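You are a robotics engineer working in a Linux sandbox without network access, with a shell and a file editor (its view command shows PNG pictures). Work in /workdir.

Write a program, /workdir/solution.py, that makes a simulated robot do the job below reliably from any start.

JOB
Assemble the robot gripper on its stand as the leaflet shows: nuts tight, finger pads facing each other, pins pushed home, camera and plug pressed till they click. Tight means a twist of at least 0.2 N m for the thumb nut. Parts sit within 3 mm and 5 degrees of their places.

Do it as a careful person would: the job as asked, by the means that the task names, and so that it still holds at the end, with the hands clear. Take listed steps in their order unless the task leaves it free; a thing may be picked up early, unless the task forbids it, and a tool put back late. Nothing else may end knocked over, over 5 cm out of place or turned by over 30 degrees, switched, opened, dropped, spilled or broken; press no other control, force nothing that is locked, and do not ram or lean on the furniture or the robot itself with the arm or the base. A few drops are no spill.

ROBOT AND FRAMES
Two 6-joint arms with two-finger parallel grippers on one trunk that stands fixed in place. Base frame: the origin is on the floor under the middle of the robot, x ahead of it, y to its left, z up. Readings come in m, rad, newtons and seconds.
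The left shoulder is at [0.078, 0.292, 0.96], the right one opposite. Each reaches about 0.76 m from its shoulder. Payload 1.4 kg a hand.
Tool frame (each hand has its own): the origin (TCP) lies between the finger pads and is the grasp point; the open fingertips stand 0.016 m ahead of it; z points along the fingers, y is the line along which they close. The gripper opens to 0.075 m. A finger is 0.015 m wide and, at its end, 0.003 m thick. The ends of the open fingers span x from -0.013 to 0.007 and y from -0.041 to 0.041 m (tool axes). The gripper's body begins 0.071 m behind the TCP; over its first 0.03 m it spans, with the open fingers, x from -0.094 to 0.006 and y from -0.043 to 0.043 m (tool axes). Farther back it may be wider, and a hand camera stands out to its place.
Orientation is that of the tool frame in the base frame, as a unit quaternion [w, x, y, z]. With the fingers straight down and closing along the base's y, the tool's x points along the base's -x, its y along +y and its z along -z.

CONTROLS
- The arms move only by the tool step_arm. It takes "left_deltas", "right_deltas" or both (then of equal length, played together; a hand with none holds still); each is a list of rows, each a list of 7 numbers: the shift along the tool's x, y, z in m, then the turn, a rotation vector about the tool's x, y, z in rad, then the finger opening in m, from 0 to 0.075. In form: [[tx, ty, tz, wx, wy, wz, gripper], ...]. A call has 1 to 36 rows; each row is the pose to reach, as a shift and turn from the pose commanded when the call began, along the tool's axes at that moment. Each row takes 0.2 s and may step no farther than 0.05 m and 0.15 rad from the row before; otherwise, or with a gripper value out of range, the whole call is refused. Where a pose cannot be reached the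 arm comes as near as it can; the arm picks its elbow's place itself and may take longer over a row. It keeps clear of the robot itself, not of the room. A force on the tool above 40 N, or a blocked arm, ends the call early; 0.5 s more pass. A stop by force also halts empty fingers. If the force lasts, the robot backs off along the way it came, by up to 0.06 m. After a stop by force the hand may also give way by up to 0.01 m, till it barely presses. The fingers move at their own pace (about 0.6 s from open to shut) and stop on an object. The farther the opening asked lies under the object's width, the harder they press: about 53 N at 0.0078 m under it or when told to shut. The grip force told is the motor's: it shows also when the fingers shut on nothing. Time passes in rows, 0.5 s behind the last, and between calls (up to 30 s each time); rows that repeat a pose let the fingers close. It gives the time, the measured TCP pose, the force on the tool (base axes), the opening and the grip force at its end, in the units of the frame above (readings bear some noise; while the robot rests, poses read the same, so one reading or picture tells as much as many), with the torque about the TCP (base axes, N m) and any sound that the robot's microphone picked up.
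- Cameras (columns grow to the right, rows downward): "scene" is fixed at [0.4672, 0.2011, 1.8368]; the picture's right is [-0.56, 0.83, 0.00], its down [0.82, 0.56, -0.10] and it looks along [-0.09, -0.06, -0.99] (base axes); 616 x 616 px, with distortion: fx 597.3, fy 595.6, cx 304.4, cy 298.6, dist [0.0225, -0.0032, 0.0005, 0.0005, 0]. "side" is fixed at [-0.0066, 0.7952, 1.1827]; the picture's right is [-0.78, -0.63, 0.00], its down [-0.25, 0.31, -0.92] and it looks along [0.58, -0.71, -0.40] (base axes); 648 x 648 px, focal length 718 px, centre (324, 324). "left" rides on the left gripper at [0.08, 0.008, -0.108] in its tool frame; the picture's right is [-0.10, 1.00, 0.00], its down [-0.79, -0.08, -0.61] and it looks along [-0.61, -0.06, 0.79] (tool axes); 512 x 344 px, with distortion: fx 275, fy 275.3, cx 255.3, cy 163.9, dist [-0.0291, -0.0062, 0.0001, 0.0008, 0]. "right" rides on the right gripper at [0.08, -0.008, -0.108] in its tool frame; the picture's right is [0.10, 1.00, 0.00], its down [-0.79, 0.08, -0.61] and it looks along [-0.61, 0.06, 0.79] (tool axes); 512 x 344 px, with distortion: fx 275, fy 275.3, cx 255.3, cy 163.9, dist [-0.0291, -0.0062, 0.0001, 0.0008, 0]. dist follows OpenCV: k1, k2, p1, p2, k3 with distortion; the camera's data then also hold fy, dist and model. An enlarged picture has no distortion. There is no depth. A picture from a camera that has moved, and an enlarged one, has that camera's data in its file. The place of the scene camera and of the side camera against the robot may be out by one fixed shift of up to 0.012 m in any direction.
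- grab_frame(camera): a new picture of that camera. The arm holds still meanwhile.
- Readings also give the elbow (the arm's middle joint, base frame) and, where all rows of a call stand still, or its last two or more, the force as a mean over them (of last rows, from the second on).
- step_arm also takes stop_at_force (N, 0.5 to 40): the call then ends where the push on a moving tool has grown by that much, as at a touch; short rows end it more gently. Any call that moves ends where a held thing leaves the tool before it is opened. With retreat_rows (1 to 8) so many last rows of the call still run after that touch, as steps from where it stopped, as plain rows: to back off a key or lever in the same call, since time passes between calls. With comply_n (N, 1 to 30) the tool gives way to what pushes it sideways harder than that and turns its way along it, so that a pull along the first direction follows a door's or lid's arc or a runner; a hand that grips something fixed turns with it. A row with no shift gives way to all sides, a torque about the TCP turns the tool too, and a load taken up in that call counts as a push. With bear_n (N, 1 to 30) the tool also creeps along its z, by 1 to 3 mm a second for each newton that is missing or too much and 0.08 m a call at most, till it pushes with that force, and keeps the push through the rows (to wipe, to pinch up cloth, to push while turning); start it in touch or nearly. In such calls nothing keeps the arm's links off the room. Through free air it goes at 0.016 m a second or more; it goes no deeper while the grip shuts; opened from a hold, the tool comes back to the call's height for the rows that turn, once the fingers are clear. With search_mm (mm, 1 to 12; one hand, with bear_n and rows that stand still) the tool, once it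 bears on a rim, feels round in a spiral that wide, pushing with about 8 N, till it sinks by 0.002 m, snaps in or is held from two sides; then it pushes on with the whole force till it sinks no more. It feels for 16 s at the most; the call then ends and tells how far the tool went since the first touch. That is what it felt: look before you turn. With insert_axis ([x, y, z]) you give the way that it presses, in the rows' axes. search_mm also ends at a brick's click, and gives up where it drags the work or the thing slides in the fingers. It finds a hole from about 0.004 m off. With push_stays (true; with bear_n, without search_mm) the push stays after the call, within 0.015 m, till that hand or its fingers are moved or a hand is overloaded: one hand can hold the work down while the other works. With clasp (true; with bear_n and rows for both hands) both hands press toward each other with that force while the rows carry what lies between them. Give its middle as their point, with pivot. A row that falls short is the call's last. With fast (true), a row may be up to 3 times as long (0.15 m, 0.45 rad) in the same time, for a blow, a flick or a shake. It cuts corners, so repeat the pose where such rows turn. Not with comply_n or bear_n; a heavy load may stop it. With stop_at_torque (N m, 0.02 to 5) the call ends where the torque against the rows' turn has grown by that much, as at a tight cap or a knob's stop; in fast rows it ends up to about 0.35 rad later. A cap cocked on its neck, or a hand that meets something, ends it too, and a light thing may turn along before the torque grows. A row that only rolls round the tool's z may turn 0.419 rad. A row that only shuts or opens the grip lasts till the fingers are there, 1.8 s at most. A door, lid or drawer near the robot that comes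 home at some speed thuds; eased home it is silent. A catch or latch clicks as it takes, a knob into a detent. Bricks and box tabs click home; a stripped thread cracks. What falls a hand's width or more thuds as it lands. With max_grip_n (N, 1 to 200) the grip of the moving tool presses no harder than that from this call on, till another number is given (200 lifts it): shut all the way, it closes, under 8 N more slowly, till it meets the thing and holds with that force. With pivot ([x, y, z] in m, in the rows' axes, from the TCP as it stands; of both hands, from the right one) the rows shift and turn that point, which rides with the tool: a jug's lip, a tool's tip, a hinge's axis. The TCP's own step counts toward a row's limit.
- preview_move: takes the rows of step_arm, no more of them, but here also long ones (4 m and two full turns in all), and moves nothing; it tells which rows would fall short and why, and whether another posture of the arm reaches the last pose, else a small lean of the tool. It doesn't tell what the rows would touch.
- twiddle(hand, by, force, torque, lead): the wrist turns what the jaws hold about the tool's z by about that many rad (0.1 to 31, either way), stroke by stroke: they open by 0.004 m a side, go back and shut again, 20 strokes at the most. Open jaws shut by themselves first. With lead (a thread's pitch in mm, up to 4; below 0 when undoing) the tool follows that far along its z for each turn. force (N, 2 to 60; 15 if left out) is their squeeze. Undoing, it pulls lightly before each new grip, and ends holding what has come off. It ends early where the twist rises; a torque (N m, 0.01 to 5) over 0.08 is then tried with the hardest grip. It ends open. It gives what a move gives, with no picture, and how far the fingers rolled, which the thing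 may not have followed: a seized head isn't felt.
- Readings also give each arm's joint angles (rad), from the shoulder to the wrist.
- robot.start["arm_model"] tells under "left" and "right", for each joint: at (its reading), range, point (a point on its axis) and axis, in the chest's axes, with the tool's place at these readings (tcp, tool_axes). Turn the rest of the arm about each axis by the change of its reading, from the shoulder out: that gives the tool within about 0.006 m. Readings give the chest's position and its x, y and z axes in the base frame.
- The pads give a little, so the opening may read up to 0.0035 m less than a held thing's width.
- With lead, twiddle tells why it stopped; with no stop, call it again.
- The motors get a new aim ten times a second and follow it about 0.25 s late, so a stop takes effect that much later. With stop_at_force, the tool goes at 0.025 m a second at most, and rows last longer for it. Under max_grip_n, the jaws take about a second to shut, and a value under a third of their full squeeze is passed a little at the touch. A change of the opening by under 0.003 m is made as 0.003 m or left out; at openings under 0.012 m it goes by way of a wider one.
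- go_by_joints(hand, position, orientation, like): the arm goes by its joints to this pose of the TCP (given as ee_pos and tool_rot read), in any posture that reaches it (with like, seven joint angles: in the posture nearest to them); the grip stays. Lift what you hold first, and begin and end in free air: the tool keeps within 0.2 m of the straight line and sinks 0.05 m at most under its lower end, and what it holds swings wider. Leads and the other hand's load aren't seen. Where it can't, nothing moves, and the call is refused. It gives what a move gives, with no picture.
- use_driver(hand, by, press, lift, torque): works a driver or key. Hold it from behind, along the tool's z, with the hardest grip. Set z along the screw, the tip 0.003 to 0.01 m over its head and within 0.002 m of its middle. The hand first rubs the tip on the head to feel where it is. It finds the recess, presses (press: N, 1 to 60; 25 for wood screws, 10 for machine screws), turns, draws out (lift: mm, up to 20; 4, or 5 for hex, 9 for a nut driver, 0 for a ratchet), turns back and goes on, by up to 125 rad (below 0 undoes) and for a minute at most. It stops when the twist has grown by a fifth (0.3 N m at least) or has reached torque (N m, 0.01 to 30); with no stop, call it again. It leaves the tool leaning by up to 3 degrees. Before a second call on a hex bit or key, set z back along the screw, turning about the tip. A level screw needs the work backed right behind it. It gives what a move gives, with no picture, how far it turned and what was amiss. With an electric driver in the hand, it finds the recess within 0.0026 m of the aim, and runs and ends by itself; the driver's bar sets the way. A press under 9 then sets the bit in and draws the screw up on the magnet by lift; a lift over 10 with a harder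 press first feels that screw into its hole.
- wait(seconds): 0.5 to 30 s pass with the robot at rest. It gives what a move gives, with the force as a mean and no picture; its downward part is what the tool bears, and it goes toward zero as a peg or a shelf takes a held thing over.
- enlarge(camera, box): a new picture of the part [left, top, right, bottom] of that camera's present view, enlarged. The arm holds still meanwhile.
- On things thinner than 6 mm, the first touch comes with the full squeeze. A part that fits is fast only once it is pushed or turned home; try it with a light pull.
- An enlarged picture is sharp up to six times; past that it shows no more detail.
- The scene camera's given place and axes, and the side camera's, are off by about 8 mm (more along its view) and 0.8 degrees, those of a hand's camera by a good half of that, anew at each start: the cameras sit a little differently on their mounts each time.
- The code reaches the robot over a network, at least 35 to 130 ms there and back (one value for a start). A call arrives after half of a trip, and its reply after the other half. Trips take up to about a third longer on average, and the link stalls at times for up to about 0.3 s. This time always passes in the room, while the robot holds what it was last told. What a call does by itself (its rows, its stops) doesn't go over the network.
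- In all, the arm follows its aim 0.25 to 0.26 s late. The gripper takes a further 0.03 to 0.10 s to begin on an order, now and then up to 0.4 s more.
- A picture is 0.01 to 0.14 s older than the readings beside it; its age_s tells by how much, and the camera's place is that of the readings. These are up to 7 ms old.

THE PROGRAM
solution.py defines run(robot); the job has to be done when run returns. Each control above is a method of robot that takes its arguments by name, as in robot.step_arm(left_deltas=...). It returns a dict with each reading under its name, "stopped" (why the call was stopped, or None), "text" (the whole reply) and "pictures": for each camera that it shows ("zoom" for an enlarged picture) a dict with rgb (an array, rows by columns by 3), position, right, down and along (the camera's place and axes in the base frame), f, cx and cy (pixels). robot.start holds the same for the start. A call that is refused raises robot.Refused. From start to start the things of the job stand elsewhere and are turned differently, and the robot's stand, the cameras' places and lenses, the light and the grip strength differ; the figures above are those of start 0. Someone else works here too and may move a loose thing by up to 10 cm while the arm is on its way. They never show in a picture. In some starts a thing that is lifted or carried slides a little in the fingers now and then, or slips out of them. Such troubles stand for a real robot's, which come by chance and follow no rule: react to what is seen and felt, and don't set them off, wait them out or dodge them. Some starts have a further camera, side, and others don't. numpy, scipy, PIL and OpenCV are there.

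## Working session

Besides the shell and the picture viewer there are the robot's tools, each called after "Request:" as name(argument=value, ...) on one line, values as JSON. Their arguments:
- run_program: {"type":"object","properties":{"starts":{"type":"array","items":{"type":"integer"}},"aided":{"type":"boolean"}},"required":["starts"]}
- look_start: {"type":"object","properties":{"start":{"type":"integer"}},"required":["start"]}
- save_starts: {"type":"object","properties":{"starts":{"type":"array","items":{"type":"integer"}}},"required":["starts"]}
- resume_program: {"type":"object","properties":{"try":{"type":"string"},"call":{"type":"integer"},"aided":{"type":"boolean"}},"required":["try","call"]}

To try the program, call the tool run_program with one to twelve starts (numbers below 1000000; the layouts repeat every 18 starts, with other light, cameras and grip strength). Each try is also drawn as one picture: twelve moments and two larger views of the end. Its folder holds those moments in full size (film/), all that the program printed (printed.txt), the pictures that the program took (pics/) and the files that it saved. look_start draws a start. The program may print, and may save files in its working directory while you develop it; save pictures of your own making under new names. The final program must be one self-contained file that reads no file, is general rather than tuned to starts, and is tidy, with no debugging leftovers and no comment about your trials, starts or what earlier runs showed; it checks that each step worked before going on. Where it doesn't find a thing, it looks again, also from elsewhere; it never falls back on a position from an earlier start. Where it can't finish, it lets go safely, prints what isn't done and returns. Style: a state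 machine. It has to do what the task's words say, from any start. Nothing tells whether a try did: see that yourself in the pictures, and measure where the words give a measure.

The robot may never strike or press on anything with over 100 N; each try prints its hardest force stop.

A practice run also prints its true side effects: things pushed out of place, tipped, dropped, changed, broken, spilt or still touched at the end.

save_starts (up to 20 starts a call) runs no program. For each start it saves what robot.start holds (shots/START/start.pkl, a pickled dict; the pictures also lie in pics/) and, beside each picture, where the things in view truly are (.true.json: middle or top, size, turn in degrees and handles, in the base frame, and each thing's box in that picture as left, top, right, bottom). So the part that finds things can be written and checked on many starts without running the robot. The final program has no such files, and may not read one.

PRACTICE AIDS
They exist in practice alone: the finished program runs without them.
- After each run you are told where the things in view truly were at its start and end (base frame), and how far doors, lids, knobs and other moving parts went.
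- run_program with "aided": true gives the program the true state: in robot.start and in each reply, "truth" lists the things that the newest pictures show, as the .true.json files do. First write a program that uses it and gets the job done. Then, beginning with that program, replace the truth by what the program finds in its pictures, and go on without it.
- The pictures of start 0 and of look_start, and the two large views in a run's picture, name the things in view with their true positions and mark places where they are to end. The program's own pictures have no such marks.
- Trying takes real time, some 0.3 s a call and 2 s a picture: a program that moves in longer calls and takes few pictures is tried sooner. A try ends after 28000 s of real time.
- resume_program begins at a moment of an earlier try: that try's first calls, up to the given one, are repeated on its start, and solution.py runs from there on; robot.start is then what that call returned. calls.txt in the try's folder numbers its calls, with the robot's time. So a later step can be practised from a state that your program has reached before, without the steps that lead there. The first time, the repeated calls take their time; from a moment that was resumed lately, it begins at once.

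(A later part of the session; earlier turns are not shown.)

```bash
cd /workdir; cat src/z_dev.py; ls tools; cat tools/exp_whole.py; sed -n 1,140p src/m_job.py
```

```text
# ================================================================ DEV
import os, pickle, time, sys, traceback, glob
np.set_printoptions(precision=3, suppress=True, linewidth=200)
LOG = open("log.txt", "w", buffering=1)
def log(*a): print(f"[{DEV['calls']}|{time.time()-DEV['t0']:.0f}]", *a, file=LOG)
DEV = {'calls': 0, 't0': time.time(), 'n': 0}
class Counting:
    def __init__(s, robot): s._r = robot
    def __getattr__(s, k):
        v = getattr(s._r, k)
        if k in ('start', 'Refused'): return v
        def call(**kw):
            r = v(**kw); DEV['calls'] += 1
            if k not in ('enlarge', 'grab_frame'):
                h = 'left' if 'left_deltas' in kw or kw.get('hand') == 'left' else 'right'
                rows = kw.get(h + '_deltas')
                o = {a: b for a, b in kw.items() if not a.endswith('_deltas')}
                extra = [l for l in r['text'].split('\n') if not l.startswith(('left_', 'right_', 'time', 'chest'))]
                log('  ', k.replace('step_arm', 'mv'), h[0], len(rows or ()), (np.array(rows[-1]) * [1e3, 1e3, 1e3, 57.3, 57.3, 57.3, 1e3]).round(1) if rows else '', o or '', 'F', r.get(h + '_mean force', r[h + '_wrist_force']), 'M', r[h + '_wrist_torque'], 'o', round(r[h + '_opening'] * 1e3, 1), r[h + '_grasp_force'], 'STOP ' + str(r['stopped']) if r['stopped'] else '', ' '.join(l for l in extra if 'allow a turn' not in l and l != r['stopped'])[:300])
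            return r
        return call
def _shared():
    d = {}
    for k, v in globals().items():
        if isinstance(v, Kind): d[k] = v; d[k + '.shape'] = v.shape
        elif isinstance(v, type) and v.__module__ == Kind.__module__: d[k] = v
    return d
def save_state(job, name):
    ids = {id(v): k for k, v in _shared().items()}; ids[id(job.world.scene.robot)] = 'robot'
    class P(pickle.Pickler):
        def persistent_id(s, o): return ids.get(id(o))
    w = job.world; room = w.room
    for e in [w.scene, *w.eyes.values()]: e.kept = []
    keep = room and (room.cells, room.voxels, room.maps)
    if room: room.cells = room.voxels = room.maps = None
    with open(f"ck_{DEV['calls']}_{name}.pkl", 'wb') as f: P(f).dump((DEV['calls'], job))
    if room: room.cells, room.voxels, room.maps = keep
def load_state(path, robot):
    d = _shared(); d['robot'] = robot
    class U(pickle.Unpickler):
        def persistent_load(s, k): return d[k]
    DEV['calls'], job = U(open(path, 'rb')).load()
    room = job.world.room
    if room: room.cells = room._grid(room.CELL, [1, 1, 0])[:, :, 0]; room.voxels = room._grid(room.VOXEL, [1, 1, 1])
    return job
def overlay(fit, name):
    pic, s = fit.picture, fit.sight
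    im = (255 * (pic.raw / 255.) ** 0.8).astype(np.uint8)
    if len(s.X) and s.found is not None:
        for p, w, k in zip(s.project(fit.M)[0], s.misses(fit.M, 1.5)[1], s.kind):
            x, y = np.round(p).astype(int)
            if 0 <= x < im.shape[1] and 0 <= y < im.shape[0]: im[y:y + 2, x:x + 2] = ((0, 255, 0) if k != CREASE else (0, 255, 255)) if w > 0.3 else (255, 0, 255)
    os.makedirs('ov', exist_ok=True); DEV['n'] += 1
    cv2.imwrite(f"ov/{DEV['n']:04d}_{DEV['calls']}_{name}.jpg", im[..., ::-1], [cv2.IMWRITE_JPEG_QUALITY, 92])
_fit = World.fit
def fit_logged(s, eye, frame, shape, blockers):
    M0 = frame.seen_from(eye.frame)[0]; sd = np.sqrt(np.diag(frame.doubt(eye.frame)))
    f = _fit(s, eye, frame, shape, blockers)
    name = frame.kind.name.split()[-1] + str(s.things.index(frame) if frame in s.things else '') if hasattr(frame, 'kind') else 'jaws'
    if f is not None:
        if DEV.get('rec') and name != 'jaws' and f.support > 0.25: pickle.dump((frame.kind.name, f.picture.raw, f.picture.f, f.picture.centre, f.picture.table, f.M, frame.doubt(eye.frame), blockers, eye.name, frame.parent is not None), open('fits.pkl', 'ab'))
        overlay(f, eye.name + '_' + name); d = difference(M0, f.M)
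        log(f"  fit#{DEV['n']} {eye.name} {name} sup {f.support:.2f} like {f.likeness:.2f} shown {f.shown*1e3:.0f} sur {f.surprise:.0f} z{f.picture.f/eye.lens.f:.1f} d", (d * [1e3, 1e3, 1e3, 57.3, 57.3, 57.3]).round(1), f"sd {np.linalg.norm(sd[:3])*1e3:.1f} {np.linalg.norm(sd[3:])*57.3:.1f}")
    return f
World.fit = fit_logged
_cand = World.candidates
def cand_logged(s, eye, kinds, *a, **k):
    out = _cand(s, eye, kinds, *a, **k)
    log('cand', eye.name, ' | '.join(f"{kd.name.split()[-1]} {m:.2f} {apply(T, kd.middle)[:2]}" for m, kd, T in out[:6]))
    return out
World.candidates = cand_logged
_send = Hand.send
def send_logged(s, aims, *a, **k):
    before = s.aim, s.q
    r = _send(s, aims, *a, **k)
    pickle.dump(dict(hand=s.name, before=before, aims=np.array(aims), q=s.q, sag=s.sag, W=np.r_[s.force @ s.told[:3, :3], 0, 0, 0], J=s.kinematics.jacobian(s.q), stop=r['stopped'], call=DEV['calls'], o=s.opening), open('moves.pkl', 'ab'))
    return r
Hand.send = send_logged
def off(A, B): return (difference(A, B) * [1e3, 1e3, 1e3, 57.3, 57.3, 57.3]).round(1)
def report(job):
    for t in job.world.things: log(t.kind.name, t.middle, f"yaw {heading(t.T[:3,0])/DEG:.1f} up", t.T[2, :3].round(2), f"trust {t.trust:.2f}")
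    for h in job.world.hands: log(h.name, 'off', h.joints.errors[:6] / DEG, 'tool', difference(pose(), h.tool.local)[:3] / MM, 'cam', difference(h.mount, h.camera.local)[:3] / MM)
def STATE(job, state):
    if state.__name__ in ('choose',): save_state(job, state.__name__)
    log('STATE', state.__name__)
    return None if DEV.get('until', lambda j, s: False)(job, state) else state()
def drive(job, state, until=lambda job, state: False):
    while state and not until(job, state):
        if state.__name__ in ('choose', 'bring'): save_state(job, state.__name__)
        log('STATE', state.__name__); state = state()
    save_state(job, 'end')
def resume(run, calls, robot):
    return upgrade(load_state(glob.glob(f'/workdir/runs/{run:03d}_*/ck_{calls}_*')[0], robot), robot)
def upgrade(job, robot):
    job.robot = robot
    for s, n in zip(job.steps, leaflet()):
        s.seat, s.depth, s.push, s.turns, s.lead, s.clicks, s.slack = n.seat, n.depth, n.push, n.turns, n.lead, n.clicks, n.slack
        for k, v in vars(n).items(): vars(s).setdefault(k, v)
    for h in job.world.hands: vars(h).setdefault('clicks', 0); h.kinematics.range[0, 1] = 1.25; h.kinematics.range[2, 0] = 0.39
    if job.world.room and not hasattr(job.world.room, 'leaflet'): job.world.room.shaded = np.zeros_like(job.world.room.floor); job.world.room.leaflet = job.world.room._leaflet()
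    for t in job.world.things: vars(t).setdefault('explained', np.zeros(3))
    for k, v in dict(banned=[], scouted=[], sought=set(), lost_at=None, taken_from=None, engaged=False, mishaps=0).items(): vars(job).setdefault(k, v)
    return job
def run(robot):
    robot = Counting(robot)
    try:
        exec(open('/workdir/exp.py').read(), {**globals(), 'robot': robot})
    except Exception:
        traceback.print_exc(file=LOG); print(traceback.format_exc()[-600:])
ba.py
ba5.py
br.sh
build.sh
cal1.py
cal2.py
cal3.py
carve.py
dev.py
dims0.py
e1.py
e2.py
e3.py
e4.py
ed.py
exp_drop.py
exp_whole.py
explore_base.py
final.py
fing.py
fing2.py
flip.py
landed.py
lay.py
lg.sh
mon.sh
mont.py
mv.py
nut.py
ov.py
pecks.py
pecks2.py
plans.py
replan.py
sag.py
sh.sh
shoved.py
shoved_why.py
show_z.py
st.py
t_col.py
t_col2.py
t_dims.py
t_find.py
t_fric.py
t_kin.py
t_kin2.py
t_over.py
t_plan.py
t_rec.py
w.py
job=Job(robot)
DEV['until']=lambda j,s: j.mishaps>8 or DEV['calls']>2200 or time.time()-DEV['t0']>5000
job.work(job.find_stand)
save_state(job,'end')


# ---------------------------------------------------------------- moving and looking

class Worker:
    """The robot's skills."""

    def __init__(self, robot):
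        self.robot, self.world, self.hand = robot, World(robot), None

    def park(self, hand):
        """Fold an arm away to its own side."""
        corners = route(self.world, hand, folded(hand.q[0])) if self.world.room else [hand.q, folded(hand.q[0])]
        hand.follow(hand.spaced(corners + [folded(-1.05)]))
        self.hand = None

    def travel(self, hand, q, opening=None):
        """Go to some joint readings by a clear way. Only one hand is over the bench at a time."""
        if self.hand is not hand:
            if self.hand:
                self.park(self.hand)
            self.hand = hand
            hand.follow(hand.spaced([hand.q, folded(q[0])]))
        hand.follow(hand.spaced(route(self.world, hand, q, opening or 0)), opening)

    def settle(self, hand, goal, near, slack=2.5 * MM):
        """Move on till the readings tell that the tool is at a pose; the joints' friction makes it fall short."""
        sag, misses = hand.sag, []
        while len(misses) < 4 and apart(hand.tool.T, goal) > near:
            hand.go(goal)
            misses.append(goal[:3, 3] - hand.tool.T[:3, 3])
            stuck = len(misses) == 4 and np.linalg.norm(np.mean(misses[2:], 0)) > near + slack
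            if stuck or np.linalg.norm(hand.force) > 15 and -unit(misses[-1]) @ hand.force > 8:
                hand.sag = sag
                hand.grip(hand.asked, push=0)
                raise HeldBack("something holds the hand back")

    def look(self, hand, *things):
        """Look at some things with a hand's camera; returns how well each showed."""
        return [self.world.watch(self.world.eyes[hand], thing) for thing in things]

    def servo(self, hand, goal, things, near, slack=2.5 * MM, least=0.0):
        """Look and move in turns till the tool is at goal(), which follows what is learnt.

        Tells whether the first of the things kept showing at least so well.
        """
        for _ in range(3):
            if self.look(hand, *things)[0] < least:
                return False
            log('servo', off(hand.tool.T, goal()))
            if apart(hand.tool.T, goal()) < near:
                break
            self.settle(hand, goal(), near, slack)
        return True

    def view(self, target, distance, azimuth=None, hand=None):
        """Bring the camera of the handier hand to where it has a point in view, and return that hand."""
        options = [(*view_posture(self.world, other, target, distance, azimuth), other)
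                   for other in ([hand] if hand else self.world.hands)]
        q, cost, hand = min(options, key=lambda option: option[1] + (option[2] is not self.hand))
        if cost > 20:
            return None
        self.travel(hand, q, OPEN)
        self.world.take_bearings(self.world.eyes[hand])
        return hand

    def look_round(self, hand):
        """Learn all that a hand's camera shows from where it is."""
        world, eye = self.world, self.world.eyes[hand]
        self.look(hand, *world.things)
        world.room.see(world.picture(eye), eye.frame.T)
        world.things = [thing for thing in world.things if thing.trust > -0.25 or thing.fitted]

    def search(self, eye, groups, **how):
        """Look for the things that are still missing, and keep a spare guess of each kind."""
        world = self.world
        for kinds in groups:
            missing = {kind: kind.count - sum(thing.kind is kind and thing.trust > -0.05 for thing in world.things)
                       for kind in kinds}
            if max(missing.values()) > 0:
                for merit, kind, T in world.candidates(eye, kinds, 4 + 3 * sum(map(abs, missing.values())), **how):
                    if missing[kind] > 0 or missing[kind] == 0 and kind.count > 1 and merit > 0.38:
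                        missing[kind] -= 1
                        world.add(eye, kind, T)

    def vote(self, eye, votes):
        """Add a view to the votes, and take note of their best guess."""
        votes.add(eye)
        if (T := votes.best()) is not None:
            log('vote', T[:3, 3], heading(T[:3, 0]) / DEG)
            thing = Thing(self.world.belief, votes.kind, T)
            thing.reset(None, T, at_rest(votes.kind, T, 3, 12))
            thing.trust = 0.1
            self.world.things.append(thing)

    def neighbours(self, thing, count=2):
        """Well-known things next to one; seeing them too tells more exactly where a camera is."""
        others = [other for other in self.world.things if other is not thing and (other.trust > SURE or other.fitted)]
        return sorted(others, key=lambda other: np.linalg.norm(other.middle - thing.middle) - other.kind.radius)[:count]

    def widest(self, thing, width, T, back, spare=(5, 7, 11, 16, 22, 30, 40)):
        """The opening that keeps the jaws clearest of a part and of all else as they go in or out at a pose."""
        openings, costs = np.minimum(width + np.array(spare) * MM, OPEN), []
        for opening in openings:
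            X = np.vstack([apply(T @ pose(-EZ * s * back), GRIPPER.jaws(opening)) for s in (0, 0.3, 0.6)])
            hard, piles, top = self.world.clearance(X, 0.0, thing)
            own = thing.shape.distance(apply(inv(thing.T), X)).min()
            gaps = np.array([hard, piles + 5 * MM, 2 * top + 4 * MM, own, (opening - width) / 2])
            costs.append(np.exp(-gaps / (3 * MM)).sum())
        return openings[np.argmin(costs)]

    def farthest(self, hand, T, back, more, opening):
        """How far the empty hand can be drawn back from a pose: by `back`, and by up to `more` where there is room."""
        backs = back + np.linspace(0, more, 5)
        poses = np.array([T @ pose(-EZ * s) for s in backs])
        q, room = hand.reach(poses)
        clear = np.min(self.world.clearance(*hand.balls(q, opening, at=poses)), 0)
        fine = (room > np.clip(room[0] - 0.005, 0.05, 0.12)) & (clear > min(0.01, clear[0] - MM))
        return backs[max(np.cumprod(fine).sum() - 1, 0)]

    def grasp(self, hand, thing, grasp, width, skew=pose()):
        """From just behind a part: go in, shut the jaws, and tell whether they hold it as they should."""
        def goal(back=0.0):
            return thing.T @ skew @ grasp @ pose(-EZ * back)

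        opening = hand.asked
        hand.go(goal(3 * MM), step=0.008)
        with contextlib.suppress(HeldBack):
            self.servo(hand, goal, [thing], 1.2 * MM, 4.5 * MM)
        hand.grip(0, push=0)
        if not -3.5 * MM < hand.opening - width < 2.5 * MM:
            hand.grip(opening, push=0)
            return False
        local = inv(nudge(grasp, -difference(inv(thing.T @ skew) @ hand.tool.T, grasp) * [1, 0, 1, 0, 1, 0]))
        thing.reset(hand.tool, local, in_jaws(local, 1.2))
        hand.held = thing
        return True

    def recheck(self, hand):
        """Look at the held part, which should sit in the jaws as believed. Returns how well it showed."""
```

```bash
cd /workdir; awk '{print}' runs/054_start196/calls.txt | awk '$4!="enlarge" && $1>1000' | cut -c1-100 | tr '\n' ';' ; echo; grep -n "twiddle\|step_arm" runs/054_start190/calls.txt | wc -l; head -5 runs/054_start190/calls.txt; grep -n "def stroke" -A45 src/m_job.py
```

```text
1002 1076.5 s step_arm;1003 1077.2 s step_arm;1006 1078.3 s step_arm;1007 1079.1 s step_arm;1008 1080.2 s step_arm;1009 1081.0 s step_arm;1010 1082.2 s step_arm;1011 1083.1 s step_arm;1012 1084.1 s step_arm;1013 1085.8 s step_arm;1014 1087.4 s step_arm;1015 1088.7 s step_arm;1016 1089.9 s step_arm;1017 1091.3 s step_arm;1025 1093.0 s step_arm;1026 1093.1 s grab_frame;1035 1101.2 s step_arm;1036 1104.2 s step_arm;1037 1107.3 s step_arm;1038 1107.4 s grab_frame;1042 1109.4 s step_arm;1044 1111.0 s step_arm;1046 1111.9 s step_arm;1048 1113.1 s step_arm;1049 1114.6 s step_arm;1051 1120.4 s step_arm;1054 1121.6 s step_arm;1056 1122.4 s step_arm;1057 1123.2 s step_arm;1059 1124.4 s step_arm;1060 1125.5 s step_arm;1061 1127.3 s step_arm;1066 1131.7 s step_arm;1067 1131.8 s grab_frame;1071 1133.8 s step_arm;1073 1134.6 s step_arm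;1075 1136.3 s step_arm;1077 1137.1 s step_arm;1078 1137.9 s step_arm;1079 1138.7 s step_arm;1080 1139.4 s step_arm;1082 1140.2 s step_arm;1083 1141.0 s step_arm;1084 1141.8 s step_arm;1086 1143.5 s step_arm;1087 1145.0 s step_arm;1089 1147.9 s step_arm;1091 1149.6 s step_arm;1092 1150.6 s step_arm;1094 1152.0 s step_arm;1104 1153.9 s step_arm;1113 1155.6 s step_arm;1114 1156.4 s step_arm;1117 1157.3 s step_arm;1118 1158.0 s step_arm;1119 1158.9 s step_arm;1120 1159.6 s step_arm;1123 1160.7 s step_arm;1124 1161.9 s step_arm;1125 1162.6 s step_arm;1126 1164.8 s step_arm;1127 1166.2 s step_arm;1128 1167.0 s step_arm;1129 1168.9 s step_arm;1130 1170.7 s step_arm;1131 1172.4 s step_arm;1132 1174.2 s step_arm;1133 1176.3 s step_arm;1134 1177.9 s step_arm;1135 1179.7 s step_arm;1145 1198.2 s step_arm;1146 1200.6 s step_arm;1147 1203.2 s step_arm;1148 1203.2 s grab_frame;1151 1215.2 s step_arm;1152 1215.2 s grab_frame;1156 1228.4 s step_arm;1157 1228.5 s grab_frame;1163 1241.2 s step_arm;1164 1241.2 s grab_frame;1167 1252.9 s step_arm;1168 1253.0 s grab_frame;1171 1265.7 s step_arm;1172 1265.8 s grab_frame;1178 1279.5 s step_arm;1179 1279.6 s grab_frame;1182 1291.2 s step_arm;1183 1291.5 s grab_frame;1186 1304.0 s step_arm;1187 1304.1 s grab_frame;1193 1316.9 s step_arm;1194 1317.0 s grab_frame;1197 1328.2 s step_arm;1198 1328.2 s grab_frame;1201 1340.8 s step_arm;1202 1340.8 s grab_frame;1208 1354.2 s step_arm;1209 1354.2 s grab_frame;1212 1366.7 s step_arm;1213 1366.7 s grab_frame;1216 1380.0 s step_arm;1217 1380.0 s grab_frame;1223 1393.4 s step_arm;1224 1393.5 s grab_frame;1228 1405.5 s step_arm;1229 1405.6 s grab_frame;1232 1418.2 s step_arm;1233 1418.3 s grab_frame;1239 1430.9 s step_arm;1240 1430.9 s grab_frame;1243 1442.8 s step_arm;1244 1442.8 s grab_frame;1247 1447.6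 s step_arm;
667
1 3.5 s step_arm
2 7.9 s step_arm
3 8.0 s grab_frame
4 8.2 s enlarge
5 8.4 s enlarge
582:    def stroke_end(self, way, opening):
583-        """How far the open jaws can turn round the nut in one direction, and stay clear of the body."""
584-        hand, turns = self.plan.hand, way * np.linspace(0, 0.85, 18)
585-        poses = np.array([self.tool_for(0, turned(EZ * turn)) for turn in turns])
586-        q, room = hand.reach(poses)
587-        clear = self.world.clearance(*hand.balls(q, opening, at=poses), self.plan.thing)[0]
588-        return turns[max(np.cumprod((room > min(0.2, room[0] - 0.03)) & (clear > min(4 * MM, clear[0] - MM))).sum() - 1, 5)]
589-
590-    def arc(self, end):
591-        """Postures that take the hand round the nut's axis to an angle."""
592-        step, begin = self.plan.step, self.offset()[5]
593-        turns = np.linspace(begin, end, int(abs(end - begin) / 0.135) + 2)[1:]
594-        return np.array([self.plan.hand.readings_for(self.tool_for(step.out, turned(EZ * turn))) for turn in turns])
595-
596-    def twist(self):
597-        """Twist the nut on a little at a time, and tell whether it stands up to well over the torque asked for."""
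598-        hand, begin = self.plan.hand, self.offset()[5]
599-        for turn in np.arange(1, 6) * 3 * DEG:
600-            reply = hand.follow(self.arc(begin - turn)[[-1, -1]], push=0)
601-            log('at twist', reply[hand.name + "_wrist_torque"], round((begin - self.offset()[5]) / DEG, 1))
602-            if reply[hand.name + "_wrist_torque"][2] > 1.3 * TIGHT:
603-                return True
604-        return False
605-
606:    def stroke(self, end):
607-        """Shut the jaws on the nut and turn it to an angle. Tells whether it came tight on the way."""
608-        hand = self.plan.hand
609-        for limit in np.array([1, 1.5, 2]) * TIGHT:
610-            if self.offset()[5] < end + 5 * DEG:
611-                break
612-            if not hand.follow(np.vstack([[hand.q] * 2, self.arc(end)]), 0, push=0, stop_at_torque=limit)["stopped"]:
613-                break
614-            if self.twist():
615-                return True
616-        return False
617-
618-    def screw(self):
619-        """Turn the nut down stroke by stroke till it is tight."""
620-        step, hand, opening = self.plan.step, self.plan.hand, self.plan.width + 9 * MM
621-        low, high = self.stroke_end(-1, opening), self.stroke_end(1, opening)
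622-        log('at range', round(low / DEG), round(high / DEG))
623-        step.out = float(np.clip(step.out, 0, THREAD))
624-        hand.follow(self.arc(low), push=self.push(2))
625-        for _ in range(int((step.out / PITCH + 2.5) * 2 * math.pi / (high - low))):
626-            back = self.arc(high)
627-            hand.follow(np.vstack([[hand.q] * 2, back, back[[-1, -1]]]), opening)
628-            with contextlib.suppress(HeldBack):
629-                self.settle(hand, self.tool_for(step.out, turned(EZ * high)), 5 * MM)
630-            log('at back', off(step.goal(step.out), self.plan.thing.T))
631-            begin = self.offset()[5]
632-            step.tight = self.stroke(low)
633-            step.out = max(step.out - PITCH * (begin - self.offset()[5]) / (2 * math.pi), 0)
634-            log('at stroke', round((begin - self.offset()[5]) / DEG), step.tight, off(step.goal(step.out), self.plan.thing.T))
635-            if step.tight:
636-                break
637-        hand.follow(np.array([hand.q] * 2), opening, push=0)
638-        hand.follow(self.arc(0))
639-        return self.release
640-
641-    def release(self):
642-        """Let go of the part in its seat."""
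643-        step, hand = self.plan.step, self.plan.hand
644-        step.out = float(np.clip(self.offset()[2], 0, step.depth)) if step.kind is not NUT else step.out
645-        self.let_go(hand, self.plan.back)
646-        self.engaged = False
647-        return self.check
648-
649-    def gauge(self, step, thing):
650-        """How far a part stands out of its seat, seen from here or from elsewhere; None if it doesn't show there."""
651-        thing.reset(step.host.thing, step.seat @ pose(EZ * step.out), spread([0.35, 0.35, 2.5], 0.6))
```

```bash
cd /workdir; sed -n 140,400p src/m_job.py
```

```text
        """Look at the held part, which should sit in the jaws as believed. Returns how well it showed."""
        before = hand.held.local
        merit = self.world.examine(self.world.eyes[hand], hand.held)
        if apart(before, hand.held.local) > 4 * MM:
            raise Mishap(f"the {hand.held.kind.name} has shifted in the jaws")
        return merit

    def let_go(self, hand, back):
        """Open the jaws and draw them back."""
        thing, hand.held = hand.held, None
        hand.grip(self.widest(thing, hand.opening + MM, hand.tool.T, back, (5, 7, 11, 16, 22)), push=0)
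        thing.attach(None)
        hand.go(hand.tool.T @ pose(-EZ * back), step=0.008)


# ---------------------------------------------------------------- the job

TRIES = 20


class Job(Worker):
    """The state machine. Each state is a method that does one thing, checks it and returns the next state."""

    def __init__(self, robot):
        super().__init__(robot)
        self.steps, self.step, self.plan = leaflet(), None, None
        self.banned, self.sought, self.scouted, self.lost_at, self.taken_from = [], set(), [], None, None
        self.engaged, self.pushed, self.mishaps = False, 0, 0

    def loose(self, kind):
        """The parts of a kind that still have to be fitted, the surest first."""
        things = [thing for thing in self.world.things if thing.kind is kind and not thing.fitted]
        return sorted(things, key=lambda thing: -thing.trust)[:sum(s.kind is kind and not s.done for s in self.steps)]

    def lacking(self, kind):
        """Whether fewer parts of a kind are known for sure than are still needed."""
        sure = [thing for thing in self.loose(kind) if thing.trust > SURE]
        return len(sure) < sum(step.kind is kind and not step.done for step in self.steps)

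    def fitted(self):
        return [step.thing for step in self.steps[::-1] if step.done]

    def lose(self, thing):
        """Forget a part that is not where it was believed to be, so that it is searched for."""
        self.lost_at = thing.middle * [1, 1, 0] + EZ * BENCH
        self.world.things.remove(thing)
        self.sought.discard(thing.kind)
        return self.choose

    # ---- finding the parts

    def find_stand(self):
        """Find the stand from above, or else with a hand's camera; the room is mapped round it."""
        world = self.world
        for hand in world.hands:
            self.park(hand)
        for eye in (world.scene, *world.eyes.values()):
            if eye.hand:
                eye.hand.follow(eye.hand.spaced([eye.hand.q, folded(0.5)]))
            found = world.candidates(eye, [STAND], 9)
            if eye.hand:
                self.park(eye.hand)
            if found:
                T = found[0][2]
                T = STAND.resting(EZ, heading(T[:3, 0]) + math.pi * (T[0, 1] < 0), apply(T, STAND.middle))
                world.stand = self.steps[0].thing = Thing(world.belief, STAND, T)
                world.stand.fitted = True
                world.things.append(world.stand)
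                world.watch(world.scene, world.stand)
                world.room = Room(T, world.picture(world.scene), world.scene.frame.T)
                return self.survey
        return self.finish

    def survey(self):
        """See the bench from above and from three sides with each hand; this also tells how the arms err."""
        world, T = self.world, self.world.stand.T
        self.search(world.scene, LOOKALIKES)
        for hand in world.hands:
            for along, back, turn in ((0.05, -0.06, -5), (-0.05, -0.04, -65), (0.22, -0.06, 45)):
                target = apply(T, [-hand.side * along, back, 0.02])
                if self.view(target, 0.38, heading(T[:3, 1]) + hand.side * turn * DEG, hand):
                    world.watch_jaws(hand)
                    self.look_round(hand)
                    self.search(world.eyes[hand], LOOKALIKES)
        return self.choose

    def viewpoints(self):
        """Take up one view after another of where a part may be; yields the eye and how to search with it."""
        world, room, near = self.world, self.world.room, self.lost_at
        if near is not None:
            yield world.scene, dict(near=near)
            for azimuth in (None, 0.8, -0.8):
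                if hand := self.view(near, 0.3, azimuth):
                    yield world.eyes[hand], dict(near=near)
        spots = [apply(room.T, [u, -0.03, 0]) for u in np.arange(room.low[0] + 0.1, room.high[0], 0.2)]
        spots.sort(key=lambda spot: np.linalg.norm(spot - (world.stand.middle if near is None else near)))
        for turn in (0, 0.9, -0.9):
            if self.hand:
                self.park(self.hand)
            yield world.scene, {}
            for spot in spots:
                if hand := self.view(spot, 0.3, heading(room.T[:3, 1]) + turn):
                    yield world.eyes[hand], {}

    def find(self):
        """Search for the first kind of part that is lacking, and take a close look at each doubtful find."""
        world = self.world
        kind = next(step.kind for step in self.steps if self.lacking(step.kind) and step.kind not in self.sought)
        group = [kinds for kinds in LOOKALIKES if kind in kinds]
        views, inspected, votes = self.viewpoints(), [], Votes(world, kind)
        while self.lacking(kind):
            doubtful = [thing for thing in self.loose(kind) if inspected.count(thing) < 2 and -0.12 < thing.trust <= SURE]
            if doubtful:
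                thing = doubtful[0]
                azimuth = 0.6 - 1.2 * inspected.count(thing)
                inspected.append(thing)
                if hand := self.view(thing.middle, 0.16 + thing.kind.radius, azimuth):
                    self.look(hand, *self.neighbours(thing))
                    world.examine(world.eyes[hand], thing)
            elif (view := next(views, None)) is not None:
                eye, how = view
                if eye.hand:
                    self.look_round(eye.hand)
                stack = next((step for step in self.steps[:4] if not step.done), self.steps[4]).seat[2, 3]
                for rise in (0, 0.011, stack) if eye.hand else (0,):
                    self.search(eye, group, thorough=True, rise=rise, **how)
                if eye.hand and kind is FINGER:
                    self.vote(eye, votes)
            else:
                self.sought.add(kind)
                break
        self.lost_at = None
        return self.choose

    def look_in_seat(self):
        """A part that is missing may have slipped into its seat."""
        todo = [step for step in self.steps if not step.done]
        thing = Thing(self.world.belief, todo[0].kind, todo[0].goal())
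        self.world.things.append(thing)
        for step in [step for step in todo if step.kind is thing.kind]:
            for step.out in (0.0, step.depth / 2):
                if self.gauge(step, thing) is not None and (plan := Plan(self.world, thing, step)).total < np.inf:
                    self.plan = plan
                    return self.check
            step.out = step.depth
        self.world.things.remove(thing)
        return self.choose

    def check_fingers(self):
        """Till they are pinned the fingers stand loose in their seats, so look again at one that has not shown lately."""
        for step in self.steps:
            if step.done and step.kind is FINGER and step.thing.trust < 0:
                if self.gauge(step, step.thing) is None:
                    step.thing.fitted, step.out = False, step.depth
                    return self.lose(step.thing)
                step.thing.trust = FITTED
        return self.choose

    def check_bench(self):
        """Follow the parts that have been moved, as far as the scene camera shows them."""
        world = self.world
        for thing in [thing for thing in world.things if not thing.fitted and thing.trust > SURE]:
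            trust, merit = thing.trust, world.watch(world.scene, thing)
            thing.trust = trust
            if merit < 0.25:
                found = world.candidates(world.scene, [thing.kind], 4, thing.middle, but=thing)
                if found and found[0][0] > 0.45:
                    world.lay(thing, found[0][2])
                    world.watch(world.scene, thing)
        for thing in world.things:
            if thing.trust > SURE and np.linalg.norm(thing.middle - thing.explained) > 0.005:
                thing.explained = thing.middle
                world.room.explain(thing.shape, thing.T)

    # ---- deciding

    def move_aside(self):
        """A plan to move a part that the growing assembly would hit or shut in, if there is one."""
        todo = [step for step in self.steps if not step.done]
        for k, step in enumerate(todo[1:], 1):
            ghosts = [Ghost(before.kind, before.goal()) for before in todo[:k]]
            for thing in self.loose(step.kind):
                X = apply(thing.T, thing.shape.cloud)
                gap = min(ghost.shape.distance(apply(inv(ghost.T), X)).min() for ghost in ghosts)
                if gap < 0.08 and thing.trust > SURE and np.linalg.norm(thing.middle - thing.settled) > 0.01:
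                    later = Plan(self.world, thing, step, (), ghosts).total if gap > 0.01 else np.inf
                    if later > 8 and (plan := Plan(self.world, thing, step, self.banned, ghosts, True)).total < later - 1:
                        return plan
                    thing.settled = thing.middle
        return None

    def make_way(self, things):
        """A plan to move a part that lies next to one of those that can't be taken, if there is one."""
        plans = [Plan(self.world, other, step, self.banned, aside=True) for step in self.steps if not step.done
                 for other in self.loose(step.kind) if other.trust > SURE and other not in things
                 and min(np.linalg.norm(other.middle - thing.middle) for thing in things) < 0.07 + other.kind.radius]
        return min((plan for plan in plans if plan.total < np.inf), key=lambda plan: plan.total, default=None)

    def choose(self):
        """Decide on the next part to move, and how."""
        todo = [step for step in self.steps if not step.done]
        if not todo:
            return self.finish
        if todo[0].kind in (FINGER, PIN) and any(thing.kind is FINGER and thing.trust < 0 for thing in self.fitted()):
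            return self.check_fingers
        self.check_bench()
        if any(self.lacking(step.kind) and step.kind not in self.sought for step in todo):
            return self.find
        things = [thing for thing in self.loose(todo[0].kind) if thing.trust > 0]
        todo[0].tries += 1
        if todo[0].tries > TRIES:
            return self.finish
        if not things:
            todo[0].tries += 5
            self.sought.discard(todo[0].kind)
            return self.look_in_seat
        self.plan = min((Plan(self.world, thing, step, self.banned) for thing in things
                         for step in todo if step.kind is thing.kind), key=lambda plan: plan.total)
        if self.plan.total == np.inf:
            self.plan = self.make_way(things)
        elif self.plan.final:
            self.plan = self.move_aside() or self.plan
        if self.plan is None:
            if hand := self.view(things[0].middle, 0.25, todo[0].tries % 3 - 1.0):
                self.look_round(hand)
                self.world.examine(self.world.eyes[hand], things[0])
            return self.choose
        log('PLAN', self.plan.thing.kind.name, self.plan.hand.name, f'{self.plan.total:.1f}', self.plan.final, 'take', (self.plan.thing.T @ self.plan.skew @ self.plan.grasp)[:3, 2], 'leave', (self.plan.end @ self.plan.grasp)[:3, 2], self.plan.end[:3, 3])
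        return self.scout if self.near_unknown(self.plan) else self.take

    def near_unknown(self, plan):
        """Whether the hand would take a part close to a pile that has not been seen from all sides yet."""
        hand, thing = plan.hand, plan.thing
        poses = np.array([thing.T @ plan.skew @ plan.grasp @ pose(-EZ * back) for back in (0, plan.back)])
        piles = self.world.clearance(*hand.balls(hand.reach(poses)[0], plan.width + 2 * GAP, at=poses), thing)[1]
        return piles.min() < 4 * MM and all(np.linalg.norm(spot - thing.middle) > 0.05 for spot in self.scouted)

    def scout(self):
        """Look at the surroundings of a part from three sides, to learn what really stands there."""
        spot = self.plan.thing.middle
        self.scouted.append(spot)
        for turn in (0, -1.2, 1.2):
            if hand := self.view(spot + EZ * 0.06, 0.33, heading(self.world.room.T[:3, 1]) + turn):
                self.look_round(hand)
        return self.choose

    # ---- handling a part

    def take(self):
        """Go to the part, make sure that it still lies as planned, grip it and lift it."""
        world, plan, hand, thing = self.world, self.plan, self.plan.hand, self.plan.thing
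        eye, expected = world.eyes[hand], thing.T

        def behind(back):
            return thing.T @ plan.skew @ plan.grasp @ pose(-EZ * back)

        opening = self.widest(thing, plan.width, behind(0), plan.back)
        self.travel(hand, hand.readings_for(behind(self.farthest(hand, behind(0), plan.back, 0.05, opening))), opening)
        world.take_bearings(eye)
        world.watch_jaws(hand)
        self.look(hand, *self.neighbours(thing))
```

```bash
cd /workdir; cat src/i_room.py; python3 - <<'E'
import cv2,numpy as np,glob
fs=sorted(glob.glob('runs/054_start196/pics/*_right.png')+glob.glob('runs/054_start196/pics/*_left.png'),key=lambda f:int(f.split('/')[-1].split('_')[0]))
fs=[f for f in fs if int(f.split('/')[-1].split('_')[0])>=1135]
print([f.split('/')[-1] for f in fs])
ims=[]
for f in fs[:12]:
    im=cv2.imread(f); cv2.putText(im,f.split('/')[-1],(5,20),0,0.6,(0,255,255),2); ims.append(im)
while len(ims)%3: ims.append(ims[0]*0)
cv2.imwrite('v/m196.png',np.vstack([np.hstack(ims[i:i+3]) for i in range(0,len(ims),3)]))
E
```

```text
# ---------------------------------------------------------------- the room

class Room:
    """The bench and whatever stands on or round it that is not a known thing.

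    Its frame lies on the bench top under the stand, with y toward the back. The leaflet leans back, and so do wide
    patches beside it that no camera has seen as bare bench. Whatever else hides the bench from the scene camera is a
    pile of voxels, from which each later view carves those that it looks through. Only dark piles count as tall,
    and none reaches far out over its foot.
    """

    CELL, VOXEL, LEAN, LEAFLET = 2 * MM, 8 * MM, 14 * DEG, 0.42
    LOW, SIZE = np.array([-0.72, -0.32, 0]), np.array([1.44, 0.68, 0.208])

    def __init__(self, stand, picture, camera):
        self.cells = self._grid(self.CELL, [1, 1, 0])[:, :, 0]
        self.voxels = self._grid(self.VOXEL, [1, 1, 1])
        self.T = stand
        self.T = stand @ turned(EZ * self._skew(picture, camera))
        self.eye = apply(inv(self.T), camera[:3, 3])
        self.floor = np.zeros(self.cells.shape[:2], bool)
        self.air = np.zeros(self.voxels.shape[:3], bool)
        self.see(picture, camera)
        self.top, self.shaded = self.floor.copy(), np.zeros_like(self.floor)
        self.leaflet = self._leaflet()
        self.in_view = picture.inside(picture.pixels(apply(inv(camera) @ self.T, self.cells)), 2)
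        bench = self._big(ndimage.binary_opening(self.floor, iterations=3), 2000)
        ranges = [self.cells[:, 0, 0][bench.sum(1) > 20], self.cells[0, :, 1][bench.sum(0) > 20]]
        self.low, self.high = np.array([(ticks.min(), ticks.max()) for ticks in ranges]).T
        self.maps = None

    def _grid(self, step, axes):
        ticks = [low + (np.arange(round(size / step)) + 0.5) * step if used else [0]
                 for low, size, used in zip(self.LOW, self.SIZE, axes)]
        return np.stack(np.meshgrid(*ticks, indexing="ij"), -1).astype(np.float32)

    @staticmethod
    def _light(picture, share):
        return picture.rgb.max(2) > share * picture.table[2]

    def _width(self, X, picture, camera, mask=None):
        """For points in the room's frame: how wide (m) the bare bench, or a mask, shows round each."""
        if mask is None:
            mask = cv2.medianBlur(picture.maps(1)[TABLE, BORDER:-BORDER, BORDER:-BORDER], 3) > 0.5
        width = cv2.distanceTransform(mask.astype(np.uint8), cv2.DIST_L2, 3).clip(0, 99)
        C = apply(inv(camera) @ self.T, X)
        uv = picture.pixels(C)
        at = np.round(uv).clip(0, picture.size - 1).astype(int)
        return width[at[..., 1], at[..., 0]] * C[..., 2].clip(0) / picture.f * picture.inside(uv)

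    @staticmethod
    def _big(mask, area):
        labels = ndimage.label(mask)[0]
        return (np.bincount(labels.ravel()) > area)[labels] & mask

    def _skew(self, picture, camera):
        """The direction of the bench's long edges."""
        bench = self._big(self._width(self.cells, picture, camera) > 0, 2000)
        rim = self.cells[bench & ~ndimage.binary_erosion(bench, iterations=2)]
        rim = rim[picture.inside(picture.pixels(apply(inv(camera) @ self.T, rim)), 8) & (rim[:, 1] < -0.08)]
        turns = np.arange(-12, 12.1, 0.25) * DEG
        counts = [np.histogram(rim @ rot(EZ * turn)[:, 1], np.arange(-0.5, 0, 4 * MM))[0].max() for turn in turns]
        return turns[np.argmax(counts)] if max(counts) > 100 else 0.0

    def see(self, picture, camera):
        self.floor |= self._width(self.cells, picture, camera) > 0
        self.air[~self.air] = self._width(self.voxels[~self.air], picture, camera) > 0.75 * self.VOXEL
        high = ~self.air & (self.voxels[..., 2] > 0.065)
        self.air[high] = self._width(self.voxels[high], picture, camera, self._light(picture, 0.7)) > 0.75 * self.VOXEL
        self.maps = None

    def explain(self, shape, T):
        """A known thing accounts for the room it takes and for the bench that it hides from the scene camera."""
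        T = inv(self.T) @ T
        near = np.linalg.norm(self.cells - T[:3, 3], axis=-1) < 0.2
        self.shaded[near] |= hidden(self.cells[near], self.eye, moved(shape.solids, T), None, 7 * MM)
        near = np.linalg.norm(self.voxels - T[:3, 3], axis=-1) < 0.15
        self.air[near] |= shape.distance(apply(inv(T), self.voxels[near])) < 12 * MM
        X = apply(T, shape.cloud)[:, :2]
        self.low, self.high = np.minimum(self.low, X.min(0) - 0.01), np.maximum(self.high, X.max(0) + 0.01)
        self.maps = None

    def _leaflet(self):
        """The cells that the leaflet behind the stand covers: its foot fills a gap of its width in the bare bench."""
        size, (u, v) = self.top.shape[::-1], self.cells[..., :2].transpose(2, 0, 1)
        behind, half, best = (np.abs(u) < 0.16) & (v > 0.06) & (v < 0.2), round(self.LEAFLET / 2 / self.CELL), (-np.inf,)
        for turn in range(-4, 5):
            A = cv2.getRotationMatrix2D(tuple(np.argwhere(behind).mean(0)[::-1]), turn, 1)
            top = cv2.warpAffine(self.top.astype(np.float32), A, size)
            foot, around = (cv2.boxFilter(top, -1, (15 + rim, 2 * half + 1 + rim), normalize=False) for rim in (0, 10))
            scores = np.where(behind, around - 2.3 * foot, -np.inf)
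            if scores.max() > best[0]:
                best = scores.max(), A, np.unravel_index(scores.argmax(), scores.shape)
        (_, A, (a, b)), cover = best, np.zeros(self.top.shape, np.uint8)
        cover[a - half:a + half + 1, b - 7:] = 1
        return cv2.warpAffine(cover, A, size, flags=cv2.WARP_INVERSE_MAP) > 0

    def _build(self):
        u, v = self.cells[..., 0], self.cells[..., 1]
        within = ((self.cells[..., :2] > self.low + 6 * MM) & (self.cells[..., :2] < self.high - 6 * MM)).all(-1)
        taken = (~ndimage.binary_opening(self.floor, iterations=2) | ~within) & (v > 0.05) & ~self.leaflet
        boards = cv2.morphologyEx(taken.astype(np.uint8), cv2.MORPH_OPEN, np.ones((101, 45))) > 0
        boards = self.leaflet | boards & (u > self.low[0] + 0.02)
        to_boards = (ndimage.distance_transform_edt(~boards) - ndimage.distance_transform_edt(boards)) * self.CELL
        piles = ~np.where(self.in_view, self.top, self.floor) & ~self.shaded & within & (v < v[self.leaflet].min() - 8 * MM)
        piles = self._big(ndimage.binary_opening(piles), 20)
        piles = ndimage.binary_dilation(piles, iterations=2)
        X = self.voxels[~self.air]
        shadows = self.eye + (X - self.eye) * self.eye[2] / (self.eye[2] - X[:, 2:])
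        solid = ~self.air
        solid[~self.air] = ndimage.map_coordinates(piles, (shadows - self.LOW)[:, :2].T / self.CELL - 0.5, order=0)
        solid &= (ndimage.distance_transform_edt(~solid[..., :3].any(2)) * self.VOXEL < 0.05)[..., None]
        solid = np.pad(self._big(solid, 3), ((0, 0), (0, 0), (0, 6)))
        self.maps = to_boards, ndimage.distance_transform_edt(~solid) * self.VOXEL

    def seen_bare(self, X):
        at = (apply(inv(self.T), X) - self.LOW)[:, :2].T / self.CELL - 0.5
        return ndimage.map_coordinates(self.floor, at, order=0)

    def in_leaflet(self, X):
        """Whether much of a thing with these points would lie well inside the leaflet."""
        at = self._foot(apply(inv(self.T), X) - EY * 8 * MM)
        return ndimage.map_coordinates(self.leaflet, at, order=0).mean() > 0.3

    def _foot(self, X):
        """For points in the room's frame: the cells where leaning boards through them would stand."""
        return (X[:, :2] - X[:, 2:] * [0, math.tan(self.LEAN)] - self.LOW[:2]).T / self.CELL - 0.5

    def on_bench(self, X, margin=0.0):
        X = apply(inv(self.T), X)[..., :2]
        return ((X > self.low + margin) & (X < self.high - margin)).all(-1)

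    def distances(self, X):
        """How far points are from the shelf, the wall, the leaflets and the unseen rest of the bench; and from piles."""
        if self.maps is None:
            self._build()
        low, high, (to_boards, to_piles) = self.low, self.high, self.maps
        u, v, h = (X := apply(inv(self.T), X)).T
        ends = np.maximum(np.minimum(u - low[0], np.maximum(high[0] - u, h - 0.24)) + 0.018, low[1] - 0.03 - v)
        boards = np.maximum(ndimage.map_coordinates(to_boards, self._foot(X), order=0, mode="nearest"), h - 0.31)
        piles = ndimage.map_coordinates(to_piles, (X - self.LOW).T / self.VOXEL - 0.5, order=1, cval=0.2)
        return np.minimum(np.minimum(ends, high[1] + 0.01 - v), boards), piles - 2 * MM
['1202_right.png', '1206_right.png', '1211_right.png', '1219_right.png', '1223_right.png', '1227_right.png', '1234_right.png', '1238_right.png', '1242_right.png', '1250_right.png', '1254_right.png', '1258_right.png', '1265_right.png', '1269_right.png', '1273_right.png', '1281_right.png', '1286_right.png', '1290_right.png', '1297_right.png', '1301_right.png']
```

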